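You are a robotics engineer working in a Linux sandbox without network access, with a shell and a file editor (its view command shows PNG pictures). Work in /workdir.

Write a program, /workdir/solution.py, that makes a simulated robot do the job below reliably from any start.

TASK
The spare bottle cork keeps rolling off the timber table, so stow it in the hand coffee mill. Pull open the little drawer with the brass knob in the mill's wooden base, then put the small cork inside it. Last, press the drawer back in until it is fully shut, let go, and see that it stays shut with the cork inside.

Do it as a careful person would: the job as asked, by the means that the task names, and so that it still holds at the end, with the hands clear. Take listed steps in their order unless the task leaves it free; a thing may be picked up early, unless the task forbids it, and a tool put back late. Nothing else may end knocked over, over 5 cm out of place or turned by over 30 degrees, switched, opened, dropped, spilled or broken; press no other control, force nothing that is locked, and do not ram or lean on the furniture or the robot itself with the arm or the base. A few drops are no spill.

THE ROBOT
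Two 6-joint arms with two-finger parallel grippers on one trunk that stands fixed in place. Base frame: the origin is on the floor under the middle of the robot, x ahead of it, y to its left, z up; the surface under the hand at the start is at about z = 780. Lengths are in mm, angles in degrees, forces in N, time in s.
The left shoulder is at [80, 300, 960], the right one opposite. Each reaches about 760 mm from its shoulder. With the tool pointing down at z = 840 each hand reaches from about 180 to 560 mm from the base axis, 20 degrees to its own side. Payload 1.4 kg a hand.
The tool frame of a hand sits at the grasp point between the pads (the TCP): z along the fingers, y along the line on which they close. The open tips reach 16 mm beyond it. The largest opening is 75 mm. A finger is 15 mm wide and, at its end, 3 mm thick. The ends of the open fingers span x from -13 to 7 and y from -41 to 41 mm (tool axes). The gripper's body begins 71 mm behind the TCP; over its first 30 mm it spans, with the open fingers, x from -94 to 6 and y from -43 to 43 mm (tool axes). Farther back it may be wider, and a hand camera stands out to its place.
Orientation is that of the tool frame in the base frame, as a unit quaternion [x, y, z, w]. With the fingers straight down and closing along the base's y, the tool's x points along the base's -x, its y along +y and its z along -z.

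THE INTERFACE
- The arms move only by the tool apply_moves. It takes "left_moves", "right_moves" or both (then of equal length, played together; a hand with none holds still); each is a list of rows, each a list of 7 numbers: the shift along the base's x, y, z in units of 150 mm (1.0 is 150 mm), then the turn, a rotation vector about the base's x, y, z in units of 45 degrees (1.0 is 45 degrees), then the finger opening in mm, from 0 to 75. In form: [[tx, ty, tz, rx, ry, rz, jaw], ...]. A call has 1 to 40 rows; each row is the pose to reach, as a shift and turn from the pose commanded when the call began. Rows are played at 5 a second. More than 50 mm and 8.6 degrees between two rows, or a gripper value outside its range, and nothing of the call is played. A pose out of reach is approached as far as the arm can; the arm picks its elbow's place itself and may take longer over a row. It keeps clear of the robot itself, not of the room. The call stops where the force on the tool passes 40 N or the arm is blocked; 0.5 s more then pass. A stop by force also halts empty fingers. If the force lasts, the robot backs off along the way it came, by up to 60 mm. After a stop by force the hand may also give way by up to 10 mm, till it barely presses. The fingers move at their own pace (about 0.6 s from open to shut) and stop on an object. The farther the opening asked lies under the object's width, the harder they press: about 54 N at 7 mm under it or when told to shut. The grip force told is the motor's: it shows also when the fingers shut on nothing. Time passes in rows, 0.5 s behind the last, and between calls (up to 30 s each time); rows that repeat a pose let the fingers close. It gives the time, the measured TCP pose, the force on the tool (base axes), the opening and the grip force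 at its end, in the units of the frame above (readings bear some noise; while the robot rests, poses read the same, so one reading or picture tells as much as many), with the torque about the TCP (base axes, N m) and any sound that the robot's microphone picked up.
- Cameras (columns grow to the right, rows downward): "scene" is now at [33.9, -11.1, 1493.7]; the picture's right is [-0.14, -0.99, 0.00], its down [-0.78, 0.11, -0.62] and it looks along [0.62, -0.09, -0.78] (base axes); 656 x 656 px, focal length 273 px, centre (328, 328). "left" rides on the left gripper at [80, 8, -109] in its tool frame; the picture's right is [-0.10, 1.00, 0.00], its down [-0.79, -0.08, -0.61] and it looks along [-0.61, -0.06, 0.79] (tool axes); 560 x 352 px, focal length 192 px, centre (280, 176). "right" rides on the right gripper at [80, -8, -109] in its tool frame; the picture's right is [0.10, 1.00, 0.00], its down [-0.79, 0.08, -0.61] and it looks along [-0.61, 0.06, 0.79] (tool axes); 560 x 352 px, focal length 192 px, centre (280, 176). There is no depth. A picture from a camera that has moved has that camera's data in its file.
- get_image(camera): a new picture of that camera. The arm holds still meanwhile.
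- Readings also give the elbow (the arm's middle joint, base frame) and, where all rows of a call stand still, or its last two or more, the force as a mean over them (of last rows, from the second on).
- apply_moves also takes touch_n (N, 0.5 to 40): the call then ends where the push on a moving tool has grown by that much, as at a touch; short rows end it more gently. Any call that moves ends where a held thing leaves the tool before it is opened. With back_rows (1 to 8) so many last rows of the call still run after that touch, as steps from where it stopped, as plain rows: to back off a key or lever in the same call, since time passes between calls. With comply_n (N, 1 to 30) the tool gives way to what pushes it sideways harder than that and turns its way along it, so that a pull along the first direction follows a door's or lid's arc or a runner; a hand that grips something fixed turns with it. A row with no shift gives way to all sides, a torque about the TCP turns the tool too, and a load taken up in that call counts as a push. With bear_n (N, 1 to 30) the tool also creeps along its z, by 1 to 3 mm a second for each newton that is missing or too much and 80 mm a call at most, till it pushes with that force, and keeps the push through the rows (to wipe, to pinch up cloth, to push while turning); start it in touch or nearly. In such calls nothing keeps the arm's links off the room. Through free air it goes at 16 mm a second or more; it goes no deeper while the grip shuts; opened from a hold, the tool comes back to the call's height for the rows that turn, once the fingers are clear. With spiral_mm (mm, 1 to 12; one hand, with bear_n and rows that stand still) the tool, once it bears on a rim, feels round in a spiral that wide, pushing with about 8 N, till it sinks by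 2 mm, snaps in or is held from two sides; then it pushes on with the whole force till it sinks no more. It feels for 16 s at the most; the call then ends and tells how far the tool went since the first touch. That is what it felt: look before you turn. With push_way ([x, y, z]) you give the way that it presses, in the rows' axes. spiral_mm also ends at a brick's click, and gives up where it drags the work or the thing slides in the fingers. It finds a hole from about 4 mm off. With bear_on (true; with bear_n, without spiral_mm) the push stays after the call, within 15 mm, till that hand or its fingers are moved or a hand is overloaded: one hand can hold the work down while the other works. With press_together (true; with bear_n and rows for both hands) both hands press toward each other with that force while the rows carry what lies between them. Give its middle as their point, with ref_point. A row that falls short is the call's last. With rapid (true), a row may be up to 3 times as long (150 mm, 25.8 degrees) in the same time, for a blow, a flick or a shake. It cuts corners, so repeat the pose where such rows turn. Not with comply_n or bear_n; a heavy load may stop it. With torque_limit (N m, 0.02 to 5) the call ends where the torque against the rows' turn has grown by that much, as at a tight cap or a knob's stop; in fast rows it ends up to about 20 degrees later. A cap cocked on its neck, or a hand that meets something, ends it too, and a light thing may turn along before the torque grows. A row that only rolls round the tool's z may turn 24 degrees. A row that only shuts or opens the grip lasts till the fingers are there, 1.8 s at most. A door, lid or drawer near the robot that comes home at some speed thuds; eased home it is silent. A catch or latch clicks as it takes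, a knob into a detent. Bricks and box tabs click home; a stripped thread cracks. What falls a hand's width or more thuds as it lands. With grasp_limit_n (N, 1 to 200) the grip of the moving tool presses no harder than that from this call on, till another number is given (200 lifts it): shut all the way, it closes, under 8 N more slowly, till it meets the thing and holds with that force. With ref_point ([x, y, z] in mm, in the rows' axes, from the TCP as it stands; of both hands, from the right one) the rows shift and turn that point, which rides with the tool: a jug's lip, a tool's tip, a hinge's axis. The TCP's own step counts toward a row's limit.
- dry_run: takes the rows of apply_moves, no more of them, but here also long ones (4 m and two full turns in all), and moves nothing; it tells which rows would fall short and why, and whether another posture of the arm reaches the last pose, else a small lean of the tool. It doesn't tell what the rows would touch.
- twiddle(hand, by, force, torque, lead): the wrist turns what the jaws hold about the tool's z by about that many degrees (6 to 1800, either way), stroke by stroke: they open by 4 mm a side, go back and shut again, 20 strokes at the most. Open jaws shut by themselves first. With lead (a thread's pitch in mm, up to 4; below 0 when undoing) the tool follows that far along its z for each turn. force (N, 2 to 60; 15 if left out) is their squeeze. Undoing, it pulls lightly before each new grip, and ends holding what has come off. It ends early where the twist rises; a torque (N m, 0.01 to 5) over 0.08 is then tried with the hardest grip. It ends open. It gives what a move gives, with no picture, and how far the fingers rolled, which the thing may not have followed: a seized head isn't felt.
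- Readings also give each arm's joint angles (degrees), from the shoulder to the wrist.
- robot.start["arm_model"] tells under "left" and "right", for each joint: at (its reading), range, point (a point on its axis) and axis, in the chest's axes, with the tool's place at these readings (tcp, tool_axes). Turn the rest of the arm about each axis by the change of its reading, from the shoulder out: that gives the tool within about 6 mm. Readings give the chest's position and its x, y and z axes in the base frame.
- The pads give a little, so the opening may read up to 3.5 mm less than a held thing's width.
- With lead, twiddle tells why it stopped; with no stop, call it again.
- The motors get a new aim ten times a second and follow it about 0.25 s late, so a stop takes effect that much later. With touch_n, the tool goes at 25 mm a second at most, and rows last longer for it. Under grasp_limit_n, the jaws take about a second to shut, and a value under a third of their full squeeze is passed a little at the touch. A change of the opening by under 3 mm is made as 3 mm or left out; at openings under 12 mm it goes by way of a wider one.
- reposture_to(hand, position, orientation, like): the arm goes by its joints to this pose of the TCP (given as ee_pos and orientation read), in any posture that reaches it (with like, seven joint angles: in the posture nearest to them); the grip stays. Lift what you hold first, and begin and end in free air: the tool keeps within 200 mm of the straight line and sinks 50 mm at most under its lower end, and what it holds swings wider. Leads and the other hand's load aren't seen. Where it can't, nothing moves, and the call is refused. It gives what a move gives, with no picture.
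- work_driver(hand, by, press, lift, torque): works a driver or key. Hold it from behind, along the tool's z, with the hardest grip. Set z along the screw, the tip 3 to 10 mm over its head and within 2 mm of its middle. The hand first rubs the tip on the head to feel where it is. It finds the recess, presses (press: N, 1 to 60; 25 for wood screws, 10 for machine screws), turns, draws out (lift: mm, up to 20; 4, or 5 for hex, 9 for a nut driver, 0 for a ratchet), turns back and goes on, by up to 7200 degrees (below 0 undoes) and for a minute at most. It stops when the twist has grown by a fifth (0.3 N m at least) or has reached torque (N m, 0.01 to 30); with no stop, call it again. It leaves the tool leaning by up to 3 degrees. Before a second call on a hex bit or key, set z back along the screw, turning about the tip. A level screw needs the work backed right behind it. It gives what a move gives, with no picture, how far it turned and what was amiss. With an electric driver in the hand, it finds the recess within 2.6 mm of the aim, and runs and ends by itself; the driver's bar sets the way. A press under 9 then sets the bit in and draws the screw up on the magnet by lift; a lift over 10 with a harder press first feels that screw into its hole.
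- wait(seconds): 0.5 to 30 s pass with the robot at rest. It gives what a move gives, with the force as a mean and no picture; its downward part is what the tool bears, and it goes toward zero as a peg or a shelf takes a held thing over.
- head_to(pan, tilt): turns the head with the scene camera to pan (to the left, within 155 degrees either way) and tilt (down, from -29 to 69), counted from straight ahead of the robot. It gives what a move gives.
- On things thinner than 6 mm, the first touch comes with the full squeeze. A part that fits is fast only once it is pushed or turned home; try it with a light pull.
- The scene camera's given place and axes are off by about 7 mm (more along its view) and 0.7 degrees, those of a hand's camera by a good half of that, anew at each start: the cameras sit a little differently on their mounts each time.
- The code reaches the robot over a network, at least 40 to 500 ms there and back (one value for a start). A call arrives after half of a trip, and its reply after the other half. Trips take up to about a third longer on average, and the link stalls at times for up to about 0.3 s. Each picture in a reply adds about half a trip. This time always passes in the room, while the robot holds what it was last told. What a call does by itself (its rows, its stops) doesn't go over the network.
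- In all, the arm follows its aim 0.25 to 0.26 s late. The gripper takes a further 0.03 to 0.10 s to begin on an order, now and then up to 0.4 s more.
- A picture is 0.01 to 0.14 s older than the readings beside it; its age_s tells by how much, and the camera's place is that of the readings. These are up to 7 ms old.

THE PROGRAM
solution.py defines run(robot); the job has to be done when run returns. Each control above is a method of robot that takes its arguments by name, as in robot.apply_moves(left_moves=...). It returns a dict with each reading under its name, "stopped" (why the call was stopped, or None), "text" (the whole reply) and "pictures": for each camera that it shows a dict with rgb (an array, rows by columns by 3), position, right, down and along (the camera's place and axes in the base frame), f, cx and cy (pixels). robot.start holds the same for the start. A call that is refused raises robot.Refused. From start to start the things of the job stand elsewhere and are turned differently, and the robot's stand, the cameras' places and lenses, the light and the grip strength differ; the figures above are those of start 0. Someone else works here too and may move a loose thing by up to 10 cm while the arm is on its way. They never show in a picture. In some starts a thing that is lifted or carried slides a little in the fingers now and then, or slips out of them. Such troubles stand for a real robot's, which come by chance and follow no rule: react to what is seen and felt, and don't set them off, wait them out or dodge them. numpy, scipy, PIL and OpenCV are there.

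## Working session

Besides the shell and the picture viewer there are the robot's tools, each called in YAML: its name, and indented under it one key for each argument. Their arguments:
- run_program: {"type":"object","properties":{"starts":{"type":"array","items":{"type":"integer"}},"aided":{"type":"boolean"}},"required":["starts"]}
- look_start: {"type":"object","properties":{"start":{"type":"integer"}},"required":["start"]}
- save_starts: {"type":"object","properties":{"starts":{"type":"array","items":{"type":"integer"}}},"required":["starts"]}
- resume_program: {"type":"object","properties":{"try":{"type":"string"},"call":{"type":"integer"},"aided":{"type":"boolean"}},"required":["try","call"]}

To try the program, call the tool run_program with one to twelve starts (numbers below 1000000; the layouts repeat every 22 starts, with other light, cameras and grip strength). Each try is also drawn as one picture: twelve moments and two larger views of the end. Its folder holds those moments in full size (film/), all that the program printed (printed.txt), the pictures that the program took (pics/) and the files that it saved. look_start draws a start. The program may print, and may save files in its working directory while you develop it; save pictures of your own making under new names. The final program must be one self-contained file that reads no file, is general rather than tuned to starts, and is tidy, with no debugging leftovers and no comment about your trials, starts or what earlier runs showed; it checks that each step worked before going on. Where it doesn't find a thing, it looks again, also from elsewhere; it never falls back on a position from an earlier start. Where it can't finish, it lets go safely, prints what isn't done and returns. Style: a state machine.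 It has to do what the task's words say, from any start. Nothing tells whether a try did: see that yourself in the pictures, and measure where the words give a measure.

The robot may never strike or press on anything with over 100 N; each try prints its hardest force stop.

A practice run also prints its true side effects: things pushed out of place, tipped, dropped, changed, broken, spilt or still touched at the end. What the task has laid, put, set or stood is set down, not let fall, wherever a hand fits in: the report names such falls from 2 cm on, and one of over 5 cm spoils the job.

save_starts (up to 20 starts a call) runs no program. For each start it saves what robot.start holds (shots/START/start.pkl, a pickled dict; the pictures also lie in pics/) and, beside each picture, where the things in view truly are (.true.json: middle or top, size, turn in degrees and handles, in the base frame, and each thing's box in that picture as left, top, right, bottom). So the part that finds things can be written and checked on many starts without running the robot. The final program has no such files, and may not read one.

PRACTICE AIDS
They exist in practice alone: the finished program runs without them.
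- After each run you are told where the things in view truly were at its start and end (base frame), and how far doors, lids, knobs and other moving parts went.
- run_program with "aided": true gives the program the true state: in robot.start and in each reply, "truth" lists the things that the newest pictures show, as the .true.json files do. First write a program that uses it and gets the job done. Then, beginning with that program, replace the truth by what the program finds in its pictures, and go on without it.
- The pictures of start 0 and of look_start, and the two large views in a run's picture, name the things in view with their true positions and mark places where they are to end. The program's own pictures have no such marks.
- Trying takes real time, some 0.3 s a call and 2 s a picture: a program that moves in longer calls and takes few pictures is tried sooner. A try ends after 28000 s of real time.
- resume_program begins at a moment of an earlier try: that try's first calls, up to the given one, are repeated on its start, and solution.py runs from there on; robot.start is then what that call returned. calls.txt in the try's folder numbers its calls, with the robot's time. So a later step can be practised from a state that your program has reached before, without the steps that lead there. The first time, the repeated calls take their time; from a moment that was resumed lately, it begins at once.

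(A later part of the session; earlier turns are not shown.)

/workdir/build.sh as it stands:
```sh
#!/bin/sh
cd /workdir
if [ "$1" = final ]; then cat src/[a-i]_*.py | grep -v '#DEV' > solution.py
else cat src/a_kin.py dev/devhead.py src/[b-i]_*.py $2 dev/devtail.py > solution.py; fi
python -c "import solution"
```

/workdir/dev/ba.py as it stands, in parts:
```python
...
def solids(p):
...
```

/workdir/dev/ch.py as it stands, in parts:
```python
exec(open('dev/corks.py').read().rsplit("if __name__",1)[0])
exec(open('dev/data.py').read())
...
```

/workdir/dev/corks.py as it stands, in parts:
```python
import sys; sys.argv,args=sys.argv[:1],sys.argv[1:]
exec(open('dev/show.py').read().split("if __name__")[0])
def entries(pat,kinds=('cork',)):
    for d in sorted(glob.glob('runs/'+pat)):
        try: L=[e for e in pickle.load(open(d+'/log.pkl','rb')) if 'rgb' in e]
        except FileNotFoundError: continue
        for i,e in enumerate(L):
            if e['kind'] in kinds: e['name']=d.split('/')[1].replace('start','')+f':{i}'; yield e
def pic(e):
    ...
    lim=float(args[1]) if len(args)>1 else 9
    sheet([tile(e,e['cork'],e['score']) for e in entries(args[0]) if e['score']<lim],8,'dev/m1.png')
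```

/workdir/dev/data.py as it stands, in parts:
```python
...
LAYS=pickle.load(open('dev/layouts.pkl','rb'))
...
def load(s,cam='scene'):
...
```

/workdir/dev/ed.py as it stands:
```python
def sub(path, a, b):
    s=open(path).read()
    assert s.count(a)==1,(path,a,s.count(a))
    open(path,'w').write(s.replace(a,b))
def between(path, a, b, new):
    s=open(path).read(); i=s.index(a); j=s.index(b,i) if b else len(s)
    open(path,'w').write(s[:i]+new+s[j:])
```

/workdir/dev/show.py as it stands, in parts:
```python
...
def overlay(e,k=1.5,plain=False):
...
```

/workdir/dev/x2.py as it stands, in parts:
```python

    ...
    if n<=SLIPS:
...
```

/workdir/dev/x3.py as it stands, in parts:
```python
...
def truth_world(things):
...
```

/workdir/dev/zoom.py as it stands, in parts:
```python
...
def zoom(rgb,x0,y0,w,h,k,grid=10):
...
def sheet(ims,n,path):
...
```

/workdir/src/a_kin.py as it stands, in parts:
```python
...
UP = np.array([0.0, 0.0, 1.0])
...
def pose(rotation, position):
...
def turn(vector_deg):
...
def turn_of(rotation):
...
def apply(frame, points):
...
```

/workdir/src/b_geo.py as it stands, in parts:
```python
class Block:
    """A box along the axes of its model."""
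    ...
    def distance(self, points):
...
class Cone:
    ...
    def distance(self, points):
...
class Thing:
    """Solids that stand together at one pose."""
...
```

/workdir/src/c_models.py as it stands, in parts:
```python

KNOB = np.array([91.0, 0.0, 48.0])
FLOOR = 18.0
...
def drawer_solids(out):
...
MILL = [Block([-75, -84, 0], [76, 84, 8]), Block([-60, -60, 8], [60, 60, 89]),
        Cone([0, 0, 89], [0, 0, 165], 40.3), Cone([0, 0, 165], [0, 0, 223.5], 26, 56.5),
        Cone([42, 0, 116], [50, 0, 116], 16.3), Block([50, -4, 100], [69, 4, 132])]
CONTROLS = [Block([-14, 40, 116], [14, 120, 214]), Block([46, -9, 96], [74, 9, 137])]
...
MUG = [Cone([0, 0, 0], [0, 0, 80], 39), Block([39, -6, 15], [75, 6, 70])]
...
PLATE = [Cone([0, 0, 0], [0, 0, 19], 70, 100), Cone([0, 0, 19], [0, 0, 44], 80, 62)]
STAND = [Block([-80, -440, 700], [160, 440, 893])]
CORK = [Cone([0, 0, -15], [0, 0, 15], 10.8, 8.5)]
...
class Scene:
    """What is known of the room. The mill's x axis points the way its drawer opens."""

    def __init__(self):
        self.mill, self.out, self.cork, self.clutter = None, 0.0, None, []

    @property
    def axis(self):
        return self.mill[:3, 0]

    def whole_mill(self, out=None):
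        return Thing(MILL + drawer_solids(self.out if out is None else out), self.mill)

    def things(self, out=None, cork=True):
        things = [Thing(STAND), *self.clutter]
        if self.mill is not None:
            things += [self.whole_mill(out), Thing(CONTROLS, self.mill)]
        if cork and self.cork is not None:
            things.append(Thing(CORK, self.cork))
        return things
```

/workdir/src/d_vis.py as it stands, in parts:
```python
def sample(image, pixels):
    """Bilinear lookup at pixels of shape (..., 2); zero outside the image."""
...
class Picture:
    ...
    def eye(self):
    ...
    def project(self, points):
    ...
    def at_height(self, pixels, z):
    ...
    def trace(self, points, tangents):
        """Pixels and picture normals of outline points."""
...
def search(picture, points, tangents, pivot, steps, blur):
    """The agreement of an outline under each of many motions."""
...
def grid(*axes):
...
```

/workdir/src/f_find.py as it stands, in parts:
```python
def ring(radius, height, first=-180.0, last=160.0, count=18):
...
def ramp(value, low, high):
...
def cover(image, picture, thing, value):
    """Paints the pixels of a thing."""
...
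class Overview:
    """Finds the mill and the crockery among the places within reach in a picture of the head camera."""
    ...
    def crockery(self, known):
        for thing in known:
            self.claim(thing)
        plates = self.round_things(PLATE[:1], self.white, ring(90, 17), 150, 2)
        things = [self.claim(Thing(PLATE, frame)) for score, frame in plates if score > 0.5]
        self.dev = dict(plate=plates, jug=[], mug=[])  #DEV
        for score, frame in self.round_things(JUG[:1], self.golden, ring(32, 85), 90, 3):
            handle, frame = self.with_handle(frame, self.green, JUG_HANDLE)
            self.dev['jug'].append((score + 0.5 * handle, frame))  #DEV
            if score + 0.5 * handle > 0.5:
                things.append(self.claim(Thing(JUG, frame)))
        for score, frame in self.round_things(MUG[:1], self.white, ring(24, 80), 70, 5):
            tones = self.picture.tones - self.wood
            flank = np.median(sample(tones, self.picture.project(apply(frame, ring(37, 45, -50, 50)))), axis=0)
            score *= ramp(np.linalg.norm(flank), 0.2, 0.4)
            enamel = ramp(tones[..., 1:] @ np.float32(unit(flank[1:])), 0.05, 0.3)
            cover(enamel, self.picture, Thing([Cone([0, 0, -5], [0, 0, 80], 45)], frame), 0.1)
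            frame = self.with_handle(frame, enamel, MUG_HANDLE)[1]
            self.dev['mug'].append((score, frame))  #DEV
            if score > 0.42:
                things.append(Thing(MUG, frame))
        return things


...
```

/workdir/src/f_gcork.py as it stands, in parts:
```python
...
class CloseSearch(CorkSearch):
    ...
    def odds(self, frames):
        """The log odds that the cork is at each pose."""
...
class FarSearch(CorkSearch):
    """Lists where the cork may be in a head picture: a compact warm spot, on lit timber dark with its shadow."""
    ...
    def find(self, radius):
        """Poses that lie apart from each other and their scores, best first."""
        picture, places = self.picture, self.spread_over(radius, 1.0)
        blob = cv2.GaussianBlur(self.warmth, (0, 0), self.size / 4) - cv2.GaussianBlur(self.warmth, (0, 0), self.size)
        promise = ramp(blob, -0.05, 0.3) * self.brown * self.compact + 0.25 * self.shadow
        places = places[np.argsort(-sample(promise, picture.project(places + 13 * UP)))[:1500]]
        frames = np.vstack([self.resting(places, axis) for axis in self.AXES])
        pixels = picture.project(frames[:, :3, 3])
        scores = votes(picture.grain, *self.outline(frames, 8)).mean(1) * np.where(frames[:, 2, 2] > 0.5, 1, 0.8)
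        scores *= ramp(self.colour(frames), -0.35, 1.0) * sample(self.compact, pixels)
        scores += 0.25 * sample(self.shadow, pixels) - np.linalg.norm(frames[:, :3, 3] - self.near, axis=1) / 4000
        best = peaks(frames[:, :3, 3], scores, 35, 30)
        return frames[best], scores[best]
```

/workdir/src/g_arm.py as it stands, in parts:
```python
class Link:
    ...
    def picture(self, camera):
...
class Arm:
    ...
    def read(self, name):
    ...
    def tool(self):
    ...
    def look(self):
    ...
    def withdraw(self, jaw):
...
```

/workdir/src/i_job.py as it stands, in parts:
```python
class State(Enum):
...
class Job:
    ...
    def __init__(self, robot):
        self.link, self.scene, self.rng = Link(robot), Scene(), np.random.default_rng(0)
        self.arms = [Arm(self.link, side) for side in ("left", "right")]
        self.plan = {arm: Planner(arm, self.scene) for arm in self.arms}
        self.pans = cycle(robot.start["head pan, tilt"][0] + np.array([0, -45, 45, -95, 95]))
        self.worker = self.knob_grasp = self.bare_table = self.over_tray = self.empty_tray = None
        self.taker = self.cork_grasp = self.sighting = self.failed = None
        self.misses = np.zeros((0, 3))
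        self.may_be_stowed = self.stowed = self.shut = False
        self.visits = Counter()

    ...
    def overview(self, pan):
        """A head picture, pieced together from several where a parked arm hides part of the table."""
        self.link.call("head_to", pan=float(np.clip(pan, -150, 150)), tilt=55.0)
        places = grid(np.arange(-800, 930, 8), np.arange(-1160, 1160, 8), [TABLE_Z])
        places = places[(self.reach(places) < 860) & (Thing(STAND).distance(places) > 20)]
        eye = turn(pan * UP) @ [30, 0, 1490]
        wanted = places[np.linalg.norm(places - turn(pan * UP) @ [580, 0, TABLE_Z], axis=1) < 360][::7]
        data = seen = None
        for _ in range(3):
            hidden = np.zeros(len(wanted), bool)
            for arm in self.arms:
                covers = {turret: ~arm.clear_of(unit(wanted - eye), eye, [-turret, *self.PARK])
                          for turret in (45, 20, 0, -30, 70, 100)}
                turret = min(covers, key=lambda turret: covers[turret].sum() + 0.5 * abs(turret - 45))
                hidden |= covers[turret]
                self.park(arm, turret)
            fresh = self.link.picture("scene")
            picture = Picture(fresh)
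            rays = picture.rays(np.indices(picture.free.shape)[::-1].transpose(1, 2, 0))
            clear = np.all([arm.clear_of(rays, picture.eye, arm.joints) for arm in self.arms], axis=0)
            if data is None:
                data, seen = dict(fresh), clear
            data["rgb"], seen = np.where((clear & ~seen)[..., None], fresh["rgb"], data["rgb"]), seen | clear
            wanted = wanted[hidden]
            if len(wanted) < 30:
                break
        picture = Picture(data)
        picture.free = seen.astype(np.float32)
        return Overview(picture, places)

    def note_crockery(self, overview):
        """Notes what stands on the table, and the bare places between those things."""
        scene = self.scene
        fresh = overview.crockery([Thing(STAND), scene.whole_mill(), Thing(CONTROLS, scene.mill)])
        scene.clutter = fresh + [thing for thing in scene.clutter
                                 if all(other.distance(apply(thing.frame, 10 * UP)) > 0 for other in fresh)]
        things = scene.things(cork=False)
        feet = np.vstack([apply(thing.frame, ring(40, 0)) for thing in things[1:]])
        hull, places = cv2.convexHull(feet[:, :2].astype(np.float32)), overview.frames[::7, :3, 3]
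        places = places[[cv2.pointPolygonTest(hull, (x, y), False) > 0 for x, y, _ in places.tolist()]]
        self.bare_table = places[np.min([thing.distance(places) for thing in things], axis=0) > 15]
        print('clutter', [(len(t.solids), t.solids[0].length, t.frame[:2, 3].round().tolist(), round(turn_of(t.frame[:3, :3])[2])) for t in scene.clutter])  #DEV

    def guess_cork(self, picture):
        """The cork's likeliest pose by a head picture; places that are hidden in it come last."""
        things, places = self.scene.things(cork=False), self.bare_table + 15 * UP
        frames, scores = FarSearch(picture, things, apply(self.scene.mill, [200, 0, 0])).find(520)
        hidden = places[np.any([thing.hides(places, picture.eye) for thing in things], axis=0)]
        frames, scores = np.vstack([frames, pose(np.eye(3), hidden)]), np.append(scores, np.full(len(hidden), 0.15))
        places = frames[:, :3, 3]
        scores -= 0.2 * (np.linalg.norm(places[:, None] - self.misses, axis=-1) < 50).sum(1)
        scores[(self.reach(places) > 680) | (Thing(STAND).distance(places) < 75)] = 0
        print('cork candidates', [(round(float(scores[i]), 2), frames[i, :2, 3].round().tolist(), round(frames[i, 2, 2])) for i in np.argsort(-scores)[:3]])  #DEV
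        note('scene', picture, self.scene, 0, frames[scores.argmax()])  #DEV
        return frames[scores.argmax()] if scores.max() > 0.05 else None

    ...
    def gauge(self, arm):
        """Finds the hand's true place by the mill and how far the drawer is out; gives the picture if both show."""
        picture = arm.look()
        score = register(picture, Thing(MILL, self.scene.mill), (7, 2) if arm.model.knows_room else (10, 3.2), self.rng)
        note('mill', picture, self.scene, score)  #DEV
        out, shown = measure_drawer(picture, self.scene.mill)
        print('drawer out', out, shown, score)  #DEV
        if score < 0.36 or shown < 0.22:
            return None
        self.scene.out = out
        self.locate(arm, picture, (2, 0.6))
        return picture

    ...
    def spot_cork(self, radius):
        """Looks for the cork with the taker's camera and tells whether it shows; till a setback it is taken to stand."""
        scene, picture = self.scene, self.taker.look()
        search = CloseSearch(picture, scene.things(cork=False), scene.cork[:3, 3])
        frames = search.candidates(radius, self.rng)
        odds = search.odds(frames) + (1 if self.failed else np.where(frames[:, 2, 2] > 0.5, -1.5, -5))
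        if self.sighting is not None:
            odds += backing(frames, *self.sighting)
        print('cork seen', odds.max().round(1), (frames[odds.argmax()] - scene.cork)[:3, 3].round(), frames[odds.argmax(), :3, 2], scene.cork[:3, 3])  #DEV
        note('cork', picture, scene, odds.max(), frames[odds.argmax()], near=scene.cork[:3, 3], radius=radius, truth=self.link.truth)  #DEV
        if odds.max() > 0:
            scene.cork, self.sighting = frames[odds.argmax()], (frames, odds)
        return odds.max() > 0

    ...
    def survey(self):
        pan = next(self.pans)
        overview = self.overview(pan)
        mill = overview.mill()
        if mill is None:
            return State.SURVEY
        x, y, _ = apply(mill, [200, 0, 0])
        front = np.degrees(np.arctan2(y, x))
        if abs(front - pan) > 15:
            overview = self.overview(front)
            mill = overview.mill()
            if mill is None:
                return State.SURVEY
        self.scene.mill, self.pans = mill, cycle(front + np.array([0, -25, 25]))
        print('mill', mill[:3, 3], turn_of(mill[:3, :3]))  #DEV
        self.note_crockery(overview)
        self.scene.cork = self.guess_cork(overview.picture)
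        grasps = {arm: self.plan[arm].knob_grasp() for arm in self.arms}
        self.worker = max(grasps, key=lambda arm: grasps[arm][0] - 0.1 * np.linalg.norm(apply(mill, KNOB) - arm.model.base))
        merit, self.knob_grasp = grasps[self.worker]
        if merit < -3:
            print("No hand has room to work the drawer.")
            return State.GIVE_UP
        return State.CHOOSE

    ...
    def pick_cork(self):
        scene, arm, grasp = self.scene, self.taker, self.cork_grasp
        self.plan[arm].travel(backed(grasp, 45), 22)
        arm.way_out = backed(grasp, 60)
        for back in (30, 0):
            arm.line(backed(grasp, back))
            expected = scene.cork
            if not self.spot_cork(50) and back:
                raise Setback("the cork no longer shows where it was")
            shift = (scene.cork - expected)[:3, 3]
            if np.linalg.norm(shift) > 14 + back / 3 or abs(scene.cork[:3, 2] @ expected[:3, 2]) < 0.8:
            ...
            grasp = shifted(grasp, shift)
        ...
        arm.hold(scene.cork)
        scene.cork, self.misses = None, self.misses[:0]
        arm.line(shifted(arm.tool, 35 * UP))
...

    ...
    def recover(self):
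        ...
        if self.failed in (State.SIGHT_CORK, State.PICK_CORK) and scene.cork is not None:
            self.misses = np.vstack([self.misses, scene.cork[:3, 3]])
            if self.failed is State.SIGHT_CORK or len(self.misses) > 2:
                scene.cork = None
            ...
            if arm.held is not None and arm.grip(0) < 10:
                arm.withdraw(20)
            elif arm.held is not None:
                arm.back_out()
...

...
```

```bash
cd /workdir && cat > dev/pick.py <<'EOF'
# python dev/pick.py scale cols run:idx ...
import sys; A=sys.argv[1:]
exec(open('dev/corks.py').read().rsplit("if __name__",1)[0])
ims=[]
for a in A[2:]:
    r,i=a.split(':'); L=[e for e in pickle.load(open('runs/'+r.replace('_','_start')+'/log.pkl','rb')) if 'rgb' in e]
    e=L[int(i)] if i.lstrip('-').isdigit() else min((e for e in L if e['kind']==i),key=lambda e:e['score'])
    ims.append(overlay(e,float(A[0])))
sheet(ims,int(A[1]),'dev/m1.png')
EOF
grep -B4 -A6 "check_open:" runs/015_start{14,21}/trace.txt | cut -d- -f2- | cut -c1-150; python dev/pick.py 1.3 2 015_14:mill 015_21:mill 015_18:3 015_10:3
```

```text
== CHECK_OPEN 119.9 27
   plan left vantage -9.9 [-53.2  23.   15.8  65.8   2.4 -89.8] [ 30.8  49.2  54.8  56.5 114.1 -96.8]
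   route room 18.0 18.0 51.0
drawer out 84.75 0.5950030387514332 0.3587504037037316
runs/015_start14/trace.txt:check_open: the hand's camera does not make out the open drawer
== RECOVER 124.3 30
== CHOOSE 124.3 30
== CHECK_OPEN 124.3 30
   plan left vantage -9.1 [-65.6 -72.9  77.2 -57.5 -11.1  87.1] [ 13.9  38.3  47.8  45.5 105.2  96.1]
   route room 51.0 34.0 53.0
drawer out 84.0 0.6247061442794474 0.4887792954944595
-
== CHECK_OPEN 76.8 18
   plan left vantage -8.3 [-42.   41.  100.7  71.3 -17.6 -87.5] [  22.1   31.9   67.    35.4  103.6 -106.2]
   route room 21.0 21.0 59.0
drawer out 83.75 0.5449428126575622 0.3592455340491763
runs/015_start21/trace.txt:check_open: the hand's camera does not make out the open drawer
== RECOVER 81.5 21
== CHOOSE 81.5 21
== CHECK_OPEN 81.5 21
   plan left vantage -8.8 [-90.7  22.8  81.9  73.3  -8.7 -53.2] [ 26.9  43.6  52.1  40.1 128.3 -77.2]
   route room 59.0 53.0 53.0
drawer out 84.25 0.5523744783018306 0.4927821924440834
```

View /workdir/dev/m1.png

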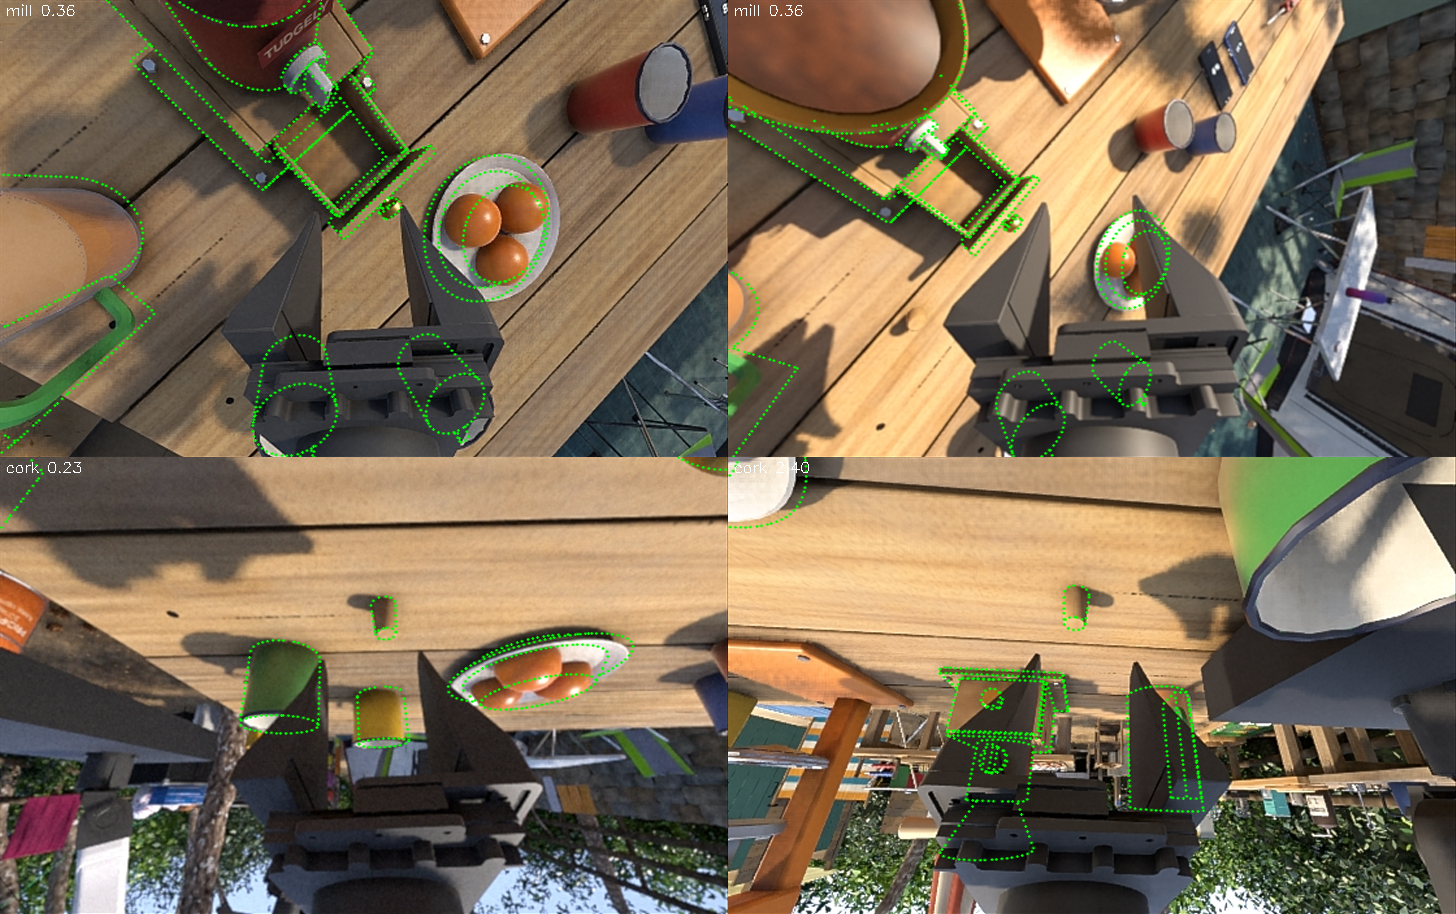

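```bash
cd /workdir && python dev/pick.py 1.2 2 015_10:0 014_32:0
```

```text
(no output)
```

View /workdir/dev/m1.png

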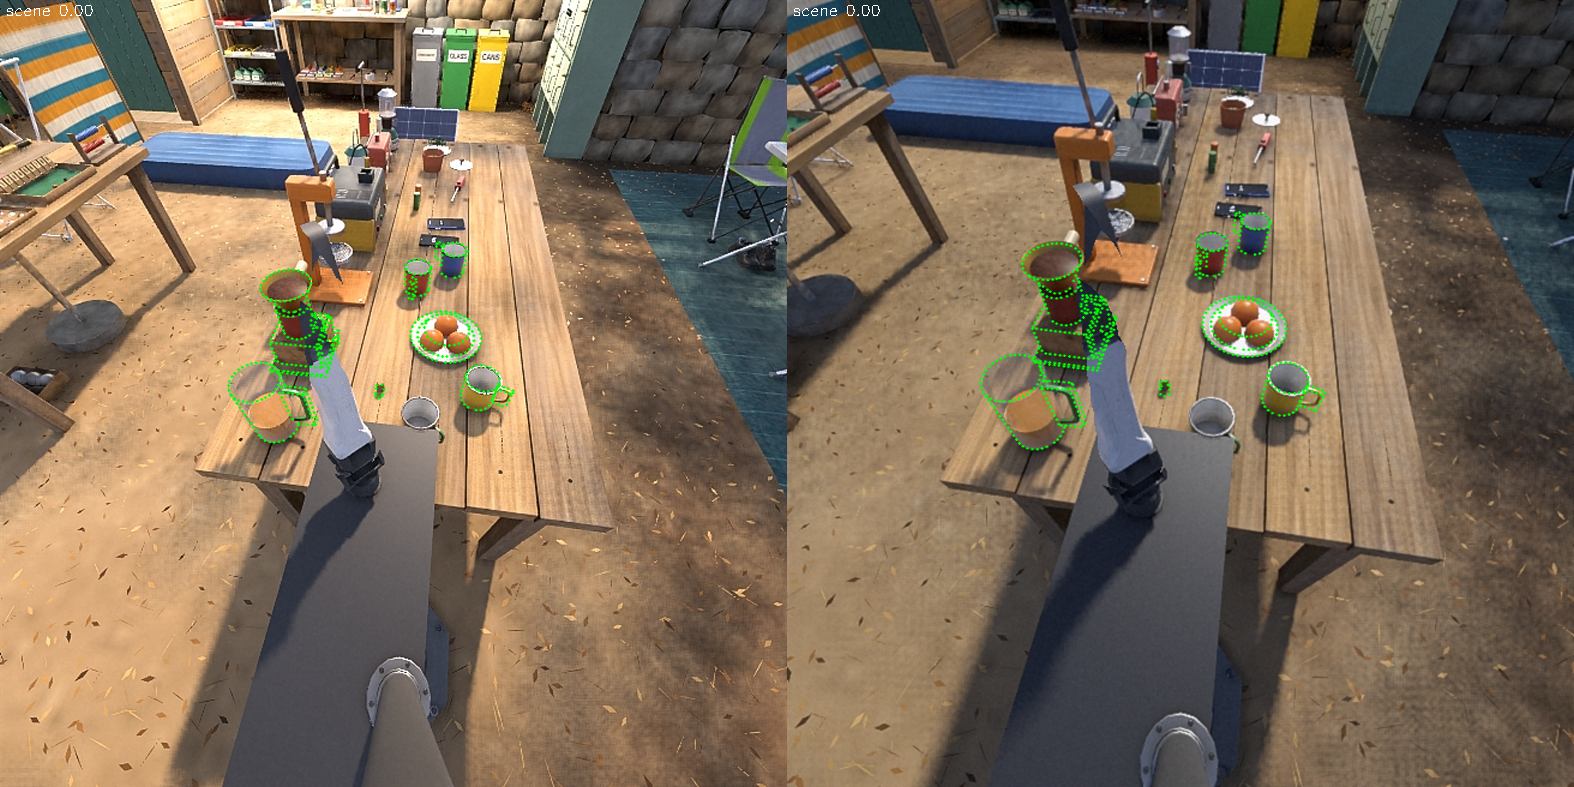

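```bash
cd /workdir && cat > dev/t33.py <<'EOF'
exec(open('dev/corks.py').read().rsplit("if __name__",1)[0])
for e in list(entries('01*_start10',('scene',)))[:9]+list(entries('014_start32',('scene',))):
    p=pic(e)
    if e['name']=='015_10:0': print('corners',p.at_height(np.array([[437,428],[322,424]])/1.2,893))
    if e['name']=='014_32:0': print('corners',p.at_height(np.array([[1234-787,440]])/1.2,893))
    PL=grid(np.arange(-800,930,8),np.arange(-1160,0,8),[780]); PL=PL[np.hypot(PL[:,0]-60,np.abs(PL[:,1])-300)<860]
    PL=PL[Thing(STAND).distance(PL)>-20]
    cover(p.free,p,Thing([Block([-80, -425, 870], [160, 425, 893])]),0)
    o=Overview(p,PL); o.crockery([Thing(MILL+drawer_solids(e['out'])+CONTROLS,e['mill'])])
    print(e['name'],[(round(float(s),2),*f[:2,3].round().tolist(),round(turn_of(f[:3,:3])[2])) for s,f in o.dev['mug']])
EOF
python dev/t33.py
```

```text
012_10:0 [(0.73, 15.0, -995.0, 112), (0.72, -89.0, -1105.0, -44), (0.39, -38.0, -470.0, 140), (0.65, -177.0, -584.0, 160), (0.35, -81.0, -1036.0, -4)]
012_10:9 [(0.72, 15.0, -995.0, 88), (0.72, -89.0, -1105.0, -44), (0.38, -38.0, -470.0, 140), (0.64, -177.0, -584.0, 160), (0.36, -80.0, -1036.0, -4)]
012_10:14 [(0.73, -91.0, -1104.0, -40), (0.72, 16.0, -994.0, 72), (0.27, -42.0, -470.0, 128), (0.54, -175.0, -574.0, 168), (0.45, -82.0, -1032.0, -4)]
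012_10:17 [(0.74, 15.0, -999.0, 72), (0.32, -39.0, -472.0, -100), (0.74, -91.0, -1111.0, -40), (0.56, -177.0, -587.0, 160), (0.43, -79.0, -1037.0, -4)]
012_10:20 [(0.73, -89.0, -1104.0, -44), (0.73, 15.0, -995.0, 96), (0.67, -178.0, -584.0, 160), (0.37, -38.0, -470.0, 148), (0.35, -81.0, -1034.0, -4)]
012_10:23 [(0.74, -91.0, -1105.0, -40), (0.71, 16.0, -994.0, 84), (0.26, -42.0, -470.0, 128), (0.55, -175.0, -575.0, 168), (0.45, -81.0, -1033.0, -4)]
012_10:26 [(0.32, -39.0, -472.0, -96), (0.74, -90.0, -1109.0, -36), (0.73, 16.0, -1002.0, 76), (0.61, -178.0, -586.0, 160), (0.46, -79.0, -1037.0, -4)]
corners [[ -77.6 -415.8  893. ]
 [ 154.6 -392.7  893. ]]
015_10:0 [(0.71, -94.0, -1107.0, -40), (0.71, 15.0, -997.0, 80), (0.35, -38.0, -471.0, 136), (0.64, -178.0, -585.0, 160), (0.35, -81.0, -1035.0, -4)]
015_10:14 [(0.71, 15.0, -997.0, 72), (0.7, -95.0, -1107.0, -40), (0.64, -178.0, -585.0, 160), (0.34, -38.0, -470.0, 136), (0.36, -81.0, -1035.0, -4)]
corners [[ -76.  -406.5  893. ]]
014_32:0 [(0.41, -32.0, -470.0, -100), (0.69, 23.0, -1007.0, 68), (0.69, -86.0, -1121.0, -44), (0.66, -174.0, -582.0, 164), (0.33, -73.0, -1046.0, -4)]
```

```bash
cd /workdir && python - <<'EOF'
exec(open('dev/ed.py').read())
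sub('src/c_models.py','Block([-80, -440, 700], [160, 440, 893])','Block([-80, -425, 700], [160, 425, 893])')
f='src/f_find.py'
sub(f,'''            flank = np.median(sample(tones, self.picture.project(apply(frame, ring(37, 45, -50, 50)))), axis=0)
''','''            pixels = self.picture.project(apply(frame, ring(37, 45, -50, 50)))
            flank, shown = np.median(sample(tones, pixels), axis=0), sample(self.picture.free, pixels).mean()
''')
sub(f,"if score > 0.42:","if score > 0.2 + 0.22 * shown:")
sub(f,"ring(24, 80), 70, 5)","ring(24, 80), 70, 6)")
f='src/i_job.py'
sub(f,"(Thing(STAND).distance(places) > 20)]","(Thing(STAND).distance(places) > 0)]")
sub(f,'''        return Overview(picture, places)''','''        cover(picture.free, picture, Thing(STAND), 0)
        return Overview(picture, places)''')
sub(f,"overview.crockery([Thing(STAND), scene.whole_mill()","overview.crockery([scene.whole_mill()")
sub(f,"if score < 0.36 or shown < 0.22:","if min(score, shown) < 0.25 or score + shown < 0.7:")
EOF
cat > dev/t33.py <<'EOF'
exec(open('dev/corks.py').read().rsplit("if __name__",1)[0])
exec(open('dev/data.py').read())
def job(e):
    p=pic(e); s=int(e['name'].split('_')[1].split(':')[0]); M,W,c=truth_world(LAYS[s%22]); T=M@np.linalg.inv(e['mill'])
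    if s%22==10: W=W+[Thing(MUG,pose(np.eye(3),[*x,780])) for x in([-33,-472],[-175,-585])]+[Thing(PLATE,pose(np.eye(3),[-85,-780,780]))]
    PL=grid(np.arange(-800,930,8),np.arange(-1160,1160,8),[780]); PL=PL[np.hypot(PL[:,0]-60,np.abs(PL[:,1])-300)<860]
    PL=PL[Thing(STAND).distance(PL)>0]
    cover(p.free,p,Thing(STAND),0)
    o=Overview(p,PL); th=o.crockery([Thing(MILL+drawer_solids(e['out'])+CONTROLS,e['mill'])])
    same=lambda a,b: a.solids is b.solids and np.linalg.norm((T@a.frame-b.frame)[:3,3])<35
    miss=[(b.solids[0].length,*b.frame[:2,3].round()) for b in W if not any(same(a,b) for a in th)]
    far=lambda a: apply(np.linalg.inv(e['mill']),a.frame[:3,3])[1]>250
    extra=[(a.solids[0].length,*a.frame[:2,3].round()) for a in th if not far(a) and not any(same(a,b) for b in W)]
    if miss or extra: print(e['name'],'miss',np.array(miss).tolist(),'extra',np.array(extra).tolist(),flush=True)
from multiprocessing import Pool
cv2.setNumThreads(1); E=list(entries(args[0],('scene',))); Pool(2).map(job,E); print(len(E))
EOF
export OMP_NUM_THREADS=1 OPENBLAS_NUM_THREADS=1; python dev/t33.py '01*'
```

```text
010_0:0 miss [] extra [[80.0, -114.0, 31.0], [80.0, -122.0, -42.0]]
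012_14:19 miss [] extra [[80.0, 621.0, 842.0], [80.0, -119.0, -30.0], [80.0, -114.0, 49.0]]
012_14:22 miss [] extra [[80.0, -136.0, 7.0], [80.0, -111.0, 81.0], [80.0, -110.0, -71.0]]
010_3:0 miss [] extra [[80.0, -126.0, 15.0], [80.0, 622.0, 868.0], [80.0, -109.0, -65.0]]
012_14:24 miss [] extra [[80.0, -112.0, 70.0], [80.0, -121.0, -7.0]]
010_3:13 miss [] extra [[80.0, -126.0, 15.0], [80.0, -109.0, -65.0]]
012_14:26 miss [] extra [[80.0, -120.0, -30.0], [80.0, 622.0, 844.0], [80.0, -113.0, 49.0]]
010_3:15 miss [] extra [[80.0, -123.0, -0.0], [80.0, -86.0, 74.0]]
012_14:28 miss [] extra [[80.0, -136.0, 7.0], [80.0, -110.0, -72.0]]
010_4:0 miss [] extra [[80.0, -111.0, -1.0]]
012_5:0 miss [] extra [[80.0, 662.0, 898.0], [80.0, 169.0, 208.0]]
010_6:0 miss [] extra [[80.0, 174.0, 204.0]]
012_10:14 miss [[170.0, 303.0, -440.0]] extra []
012_10:17 miss [] extra [[80.0, -94.0, 40.0]]
012_5:29 miss [] extra [[80.0, 650.0, 908.0]]
012_10:23 miss [[170.0, 303.0, -440.0]] extra []
012_10:26 miss [] extra [[80.0, -95.0, 40.0]]
012_14:0 miss [] extra [[80.0, -120.0, -10.0], [80.0, 626.0, 839.0], [80.0, -95.0, -89.0]]
012_9:0 miss [] extra [[80.0, -130.0, 24.0], [80.0, -103.0, -57.0]]
012_14:7 miss [] extra [[80.0, -136.0, 7.0], [80.0, -110.0, 80.0], [80.0, -110.0, -72.0]]
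012_9:9 miss [] extra [[80.0, -125.0, 25.0], [80.0, -122.0, -49.0]]
012_14:16 miss [] extra [[80.0, -112.0, 70.0], [80.0, -122.0, -7.0]]
012_9:15 miss [] extra [[80.0, -130.0, 25.0]]
012_9:24 miss [] extra [[80.0, -112.0, -14.0]]
013_41:0 miss [] extra [[80.0, -105.0, -8.0], [80.0, -109.0, 70.0]]
013_29:0 miss [] extra [[80.0, -108.0, -30.0]]
013_41:7 miss [] extra [[80.0, -110.0, -7.0], [80.0, -95.0, 73.0]]
013_29:7 miss [] extra [[80.0, -121.0, -16.0]]
013_41:12 miss [] extra [[80.0, -117.0, -24.0]]
013_31:0 miss [] extra [[80.0, -102.0, -87.0], [80.0, 192.0, 146.0], [80.0, -109.0, -7.0]]
013_41:17 miss [] extra [[80.0, -109.0, -33.0]]
013_31:7 miss [] extra [[80.0, -109.0, -1.0], [80.0, -111.0, -81.0], [80.0, 191.0, 143.0]]
013_42:0 miss [] extra [[80.0, -114.0, -5.0], [80.0, -94.0, -80.0]]
013_31:12 miss [] extra [[80.0, -110.0, 73.0]]
013_42:7 miss [] extra [[80.0, -120.0, -7.0], [80.0, -94.0, -80.0]]
013_42:12 miss [] extra [[80.0, -122.0, -16.0]]
013_31:17 miss [] extra [[80.0, 624.0, 826.0], [80.0, -96.0, -25.0], [80.0, -89.0, -151.0]]
013_42:17 miss [] extra [[80.0, -110.0, -32.0]]
013_31:22 miss [] extra [[80.0, -109.0, -1.0], [80.0, -110.0, -81.0], [80.0, 181.0, 137.0]]
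013_42:22 miss [] extra [[80.0, -114.0, -5.0]]
013_35:0 miss [] extra [[80.0, -120.0, 24.0], [80.0, -110.0, -58.0]]
013_43:0 miss [] extra [[80.0, -114.0, -9.0], [80.0, -104.0, 64.0], [80.0, 166.0, 238.0]]
013_35:7 miss [] extra [[80.0, -105.0, -72.0], [80.0, -104.0, 9.0], [80.0, -104.0, 91.0]]
013_43:7 miss [] extra [[80.0, -111.0, -1.0], [80.0, -111.0, 78.0], [80.0, -99.0, -80.0], [80.0, 656.0, 911.0]]
013_35:12 miss [] extra [[80.0, -108.0, 72.0], [80.0, 166.0, 177.0]]
013_43:12 miss [] extra [[80.0, -103.0, 56.0], [80.0, -119.0, -16.0], [80.0, 169.0, 217.0]]
013_39:0 miss [] extra [[80.0, -109.0, -2.0]]
013_43:17 miss [] extra [[80.0, -103.0, -25.0]]
013_39:7 miss [] extra [[80.0, -109.0, -2.0]]
013_43:22 miss [] extra [[80.0, -110.0, -1.0], [80.0, -112.0, 82.0], [80.0, -99.0, -80.0]]
013_39:12 miss [] extra [[80.0, -109.0, 25.0]]
013_43:27 miss [] extra [[80.0, -114.0, -17.0], [80.0, -103.0, 56.0], [80.0, 169.0, 216.0]]
013_39:22 miss [] extra [[80.0, -109.0, -2.0]]
013_39:27 miss [] extra [[80.0, -108.0, 25.0]]
015_10:26 miss [[170.0, 303.0, -440.0]] extra []
014_11:0 miss [] extra [[80.0, -110.0, -89.0], [80.0, -105.0, 81.0], [80.0, -101.0, 1.0]]
015_10:34 miss [] extra [[80.0, -93.0, 39.0]]
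014_15:0 miss [] extra [[80.0, -112.0, -16.0], [80.0, 646.0, 881.0], [80.0, -104.0, 62.0]]
014_16:0 miss [] extra [[80.0, -113.0, -1.0], [80.0, -103.0, 72.0]]
015_10:48 miss [[170.0, 303.0, -440.0]] extra []
014_18:0 miss [] extra [[80.0, -107.0, 8.0], [80.0, -98.0, -65.0]]
015_10:50 miss [] extra [[80.0, -94.0, 40.0]]
014_21:0 miss [] extra [[80.0, -114.0, -6.0]]
015_10:54 miss [[80.0, -33.0, -472.0]] extra [[80.0, -93.0, -549.0]]
014_22:0 miss [] extra [[19.0, 641.0, 926.0], [80.0, -112.0, -6.0], [80.0, -102.0, -87.0], [80.0, 192.0, 159.0], [80.0, -96.0, 74.0]]
015_10:56 miss [[170.0, 303.0, -440.0], [80.0, -33.0, -472.0]] extra [[80.0, -93.0, -555.0]]
015_10:58 miss [[80.0, -33.0, -472.0]] extra [[80.0, -95.0, -561.0], [80.0, -95.0, 40.0]]
014_45:0 miss [] extra [[80.0, -121.0, 16.0], [80.0, -103.0, -65.0]]
015_10:60 miss [[80.0, -33.0, -472.0]] extra [[80.0, -94.0, -550.0]]
014_7:0 miss [] extra [[80.0, -113.0, 10.0], [80.0, 626.0, 859.0], [80.0, -111.0, -96.0]]
015_10:62 miss [[170.0, 303.0, -440.0], [80.0, -33.0, -472.0]] extra [[80.0, -93.0, -556.0]]
015_10:64 miss [[80.0, -33.0, -472.0]] extra [[80.0, -95.0, -560.0], [80.0, -94.0, 40.0]]
015_14:0 miss [] extra [[80.0, -120.0, -10.0], [80.0, 625.0, 836.0], [80.0, -95.0, -89.0]]
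015_14:18 miss [] extra [[80.0, -136.0, 7.0], [80.0, -111.0, 81.0], [80.0, -109.0, -71.0]]
015_10:16 miss [[170.0, 303.0, -440.0]] extra []
015_14:22 miss [] extra [[80.0, -112.0, 70.0], [80.0, -121.0, -7.0]]
015_10:18 miss [] extra [[80.0, -94.0, 40.0]]
015_14:24 miss [] extra [[80.0, 621.0, 843.0], [80.0, -124.0, -31.0], [80.0, -113.0, 49.0]]
015_14:28 miss [] extra [[80.0, -112.0, 70.0], [80.0, -120.0, -7.0]]
015_14:26 miss [] extra [[80.0, -135.0, 7.0], [80.0, -111.0, 81.0], [80.0, -110.0, -72.0]]
015_5:14 miss [] extra [[80.0, 169.0, 208.0]]
015_14:32 miss [] extra [[80.0, 622.0, 844.0], [80.0, -121.0, -30.0], [80.0, -114.0, 49.0]]
015_14:34 miss [] extra [[80.0, -136.0, 7.0], [80.0, -110.0, 81.0], [80.0, -110.0, -72.0]]
015_5:18 miss [] extra [[80.0, 650.0, 908.0]]
015_14:36 miss [] extra [[80.0, -112.0, 70.0], [80.0, -120.0, -7.0]]
015_14:42 miss [] extra [[80.0, 622.0, 844.0], [80.0, -120.0, -30.0], [80.0, -113.0, 49.0]]
015_14:51 miss [] extra [[80.0, -136.0, 7.0], [80.0, -109.0, -72.0]]
015_5:25 miss [] extra [[80.0, 649.0, 907.0]]
015_14:53 miss [] extra [[80.0, -95.0, 61.0], [80.0, -121.0, -7.0]]
015_14:55 miss [] extra [[80.0, 621.0, 843.0], [80.0, -118.0, -30.0], [80.0, -113.0, 49.0]]
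015_9:0 miss [] extra [[80.0, -120.0, 25.0], [80.0, -103.0, -56.0]]
015_14:57 miss [] extra [[80.0, -135.0, 7.0], [80.0, -111.0, 81.0], [80.0, -110.0, -72.0]]
015_9:14 miss [] extra [[80.0, -125.0, 25.0], [80.0, -122.0, -49.0]]
015_14:59 miss [] extra [[80.0, -112.0, 70.0], [80.0, -121.0, -7.0]]
015_9:20 miss [] extra [[80.0, -130.0, 25.0]]
015_14:61 miss [] extra [[80.0, 622.0, 844.0], [80.0, -111.0, -29.0], [80.0, -114.0, 49.0]]
015_18:0 miss [] extra [[80.0, -107.0, 8.0], [80.0, -98.0, -65.0]]
015_18:14 miss [] extra [[80.0, -115.0, 18.0], [80.0, -108.0, -65.0]]
015_18:20 miss [] extra [[80.0, -119.0, 7.0]]
015_21:0 miss [] extra [[80.0, -113.0, -6.0]]
015_21:15 miss [] extra [[80.0, -113.0, -6.0], [80.0, -98.0, -83.0]]
015_5:0 miss [] extra [[80.0, 662.0, 899.0], [80.0, 169.0, 208.0]]
129
```

```bash
cd /workdir && python - <<'EOF'
exec(open('dev/ed.py').read())
f='src/f_find.py'
sub(f,'''            pixels = self.picture.project(apply(frame, ring(37, 45, -50, 50)))
            flank, shown = np.median(sample(tones, pixels), axis=0), sample(self.picture.free, pixels).mean()
''','''            side, rim = (self.picture.project(apply(frame, marks)) for marks in (ring(37, 45, -50, 50), ring(30, 80)))
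            only_rim_shows = sample(self.picture.free, rim).mean() - sample(self.picture.free, side).mean()
            flank = np.median(sample(tones, side), axis=0)
''')
sub(f,"if score > 0.2 + 0.22 * shown:","if score > 0.42 - 0.2 * ramp(only_rim_shows, 0.4, 0.7):")
sub(f,"self.dev['mug'].append((score, frame))","self.dev['mug'].append((score, frame, only_rim_shows))")
f='src/i_job.py'
sub(f,"(Thing(STAND).distance(places) > 0)]","(Thing(STAND).distance(places) > 0) & (places @ turn(pan * UP)[:, 0] > 0)]")
sub(f,'''        feet = np.vstack([apply(thing.frame, ring(40, 0)) for thing in things[1:]])
''','''        feet = np.vstack([apply(thing.frame, ring(40, 0)) for thing in things[1:]])
        feet = feet[np.linalg.norm(feet - scene.front, axis=1) < 370]
''')
sub(f,"apply(self.scene.mill, [200, 0, 0])","self.scene.front")
sub('src/c_models.py','''    def whole_mill(''','''    @property
    def front(self):
        return apply(self.mill, FRONT)

    def whole_mill(''')
sub(f,"apply(mill, [200, 0, 0])","apply(mill, FRONT)")
sub('src/c_models.py',"KNOB = np.array([91.0, 0.0, 48.0])","KNOB, FRONT = np.array([91.0, 0.0, 48.0]), np.array([200.0, 0.0, 0.0])")
sub('dev/t33.py',"distance(PL)>0]","distance(PL)>0]; PL=PL[PL[:,:2]@p.frame[:2,2]>0]")
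sub('dev/t33.py',"[1]>250","[1]>250 or a.frame[1,3]>700")
sub('dev/t33.py',"    if miss or","    if s%22==10 and e['name'][-2:]==':0': print([(round(float(a),2),round(float(c),2)) for a,b,c in o.dev['mug'] if c>.1])\n    if miss or")
EOF
export OMP_NUM_THREADS=1 OPENBLAS_NUM_THREADS=1; python dev/t33.py '01*'
```

```text
[(0.39, 0.77)]
012_10:14 miss [[170.0, 303.0, -440.0]] extra []
012_10:23 miss [[170.0, 303.0, -440.0]] extra []
013_31:0 miss [] extra [[80.0, 192.0, 146.0]]
013_31:17 miss [] extra [[80.0, 195.0, 159.0]]
015_10:26 miss [[170.0, 303.0, -440.0]] extra []
015_10:48 miss [[170.0, 303.0, -440.0]] extra []
014_22:0 miss [] extra [[80.0, 192.0, 159.0]]
015_10:54 miss [[80.0, -33.0, -472.0]] extra [[80.0, -93.0, -549.0]]
015_10:56 miss [[170.0, 303.0, -440.0], [80.0, -33.0, -472.0]] extra [[80.0, -93.0, -555.0]]
015_10:58 miss [[80.0, -33.0, -472.0]] extra [[80.0, -95.0, -561.0]]
015_10:60 miss [[80.0, -33.0, -472.0]] extra [[80.0, -94.0, -550.0]]
015_10:62 miss [[170.0, 303.0, -440.0], [80.0, -33.0, -472.0]] extra [[80.0, -93.0, -556.0]]
015_10:64 miss [[80.0, -33.0, -472.0]] extra [[80.0, -95.0, -560.0]]
[(0.41, 0.77)]
[(0.35, 0.79)]
015_10:16 miss [[170.0, 303.0, -440.0]] extra []
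129
```

```bash
cd /workdir && python - <<'EOF'
import sys; sys.argv=['x']
exec(open('dev/corks.py').read().rsplit("if __name__",1)[0])
ims=[]
for e in entries('015*',('scene',)):
    if e['name'] in ('015_14:18','015_14:22','015_5:14','015_10:14','015_10:16','015_14:51'):
        p=pic(e); u=p.project(apply(e['mill'],[130,-60,0])); ims.append(zoom(p.rgb,u[0]-100,u[1]-80,200,150,2.5,0))
sheet(ims,3,'dev/m1.png')
EOF
```

```text
(no output)
```

View /workdir/dev/m1.png

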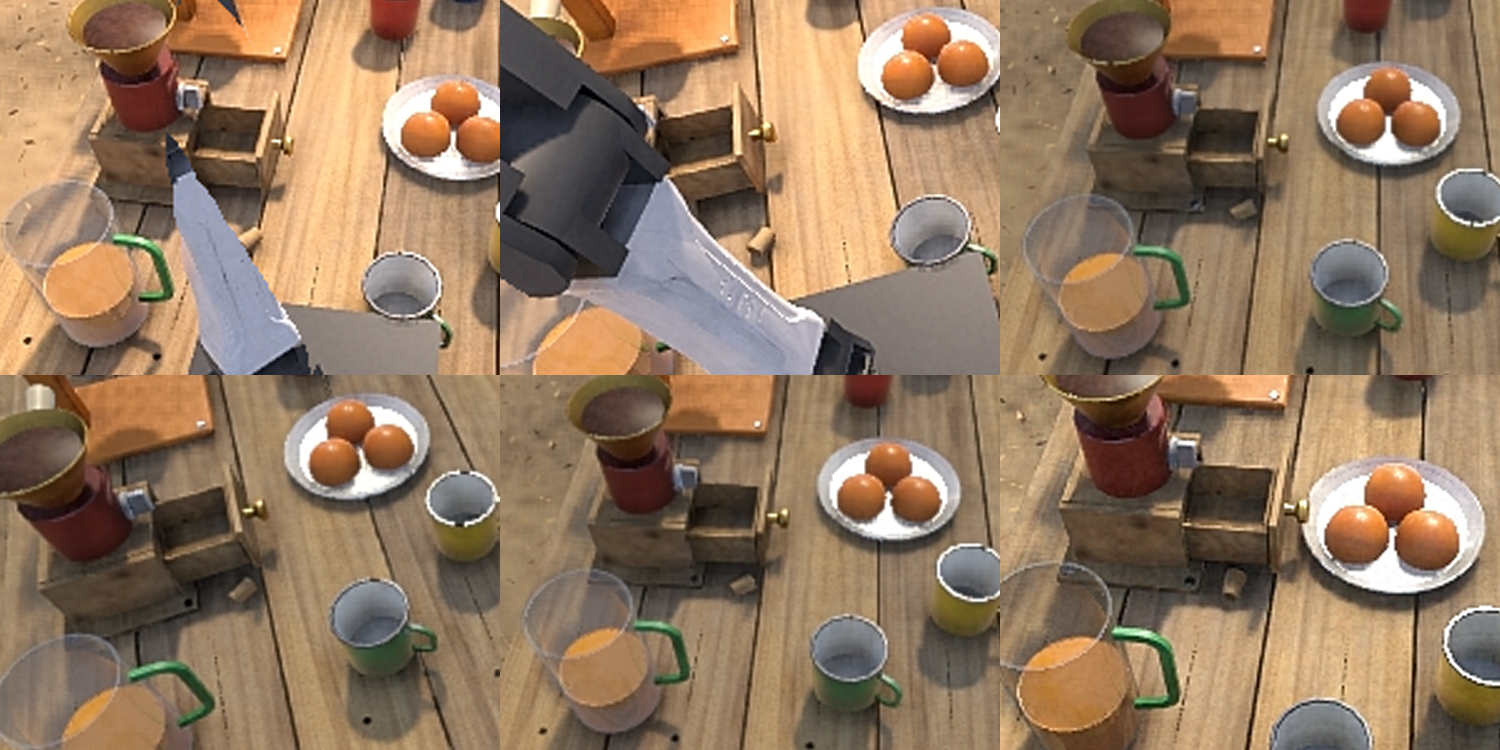

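```bash
cd /workdir && python - <<'EOF'
exec(open('dev/ed.py').read())
f='src/i_job.py'
between(f,'''        """The cork's likeliest pose by''',"        scores[(self.reach",'''        """The cork's likeliest pose by a head picture and the clues; any bare place is worth a last look."""
        scene = self.scene
        frames, scores = FarSearch(picture, scene.things(cork=False), scene.front).find(520)
        frames = np.vstack([frames, pose(np.eye(3), self.bare_table + 15 * UP)])
        places, scores = frames[:, :3, 3], np.append(scores, np.full(len(self.bare_table), 0.2))
        scores -= np.linalg.norm(places - scene.front, axis=1) / 4000
        for place, weight in self.clues:
            scores += weight * np.exp(-(((places - place)[:, :2] / 70) ** 2).sum(1))
''')
sub('src/f_gcork.py'," - np.linalg.norm(frames[:, :3, 3] - self.near, axis=1) / 4000","")
sub(f,"self.misses = np.zeros((0, 3))","self.clues = []")
sub(f,"scene.cork, self.misses = None, self.misses[:0]","scene.cork, self.clues = None, []")
sub(f,"self.misses = np.vstack([self.misses, scene.cork[:3, 3]])","self.clues.append((scene.cork[:3, 3], -0.2 if self.failed is State.SIGHT_CORK else -0.05))")
sub(f,"or len(self.misses) > 2:","or self.visits[State.PICK_CORK] % 3 == 0:")
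sub(f,"                arm.withdraw(20)\n","                self.clues.append((arm.tool[:3, 3], 0.2))\n                arm.withdraw(20)\n")
sub(f,'''        odds = search.odds(frames) + (1 if self.failed else np.where(frames[:, 2, 2] > 0.5, -1.5, -5))
''','''        odds = search.odds(frames) + 1 - 2.5 * ramp(np.linalg.norm((frames - scene.cork)[:, :3, 3], axis=1), 30, 70)
        if self.failed is None:
            odds -= 4 * (frames[:, 2, 2] < 0.5)
''')
EOF
./build.sh dev dev/x2.py; cat > dev/ends.sh <<'EOF'
#!/bin/sh
for d in runs/$1*; do echo "## $d $(grep -E '^==|DROP|: ' $d/trace.txt | grep -v -E 'CHOOSE|RECOVER|RAISE|SURVEY' | sed -E 's/^== ([A-Z_]+) .*/\1/; s/^[a-z_]+: .*/!/; s/_CORK|_DRAWER//; s/DROP.*/drop/' | tr '\n' ' ')"; done
EOF
chmod +x dev/ends.sh
```

```text
(no output)
```

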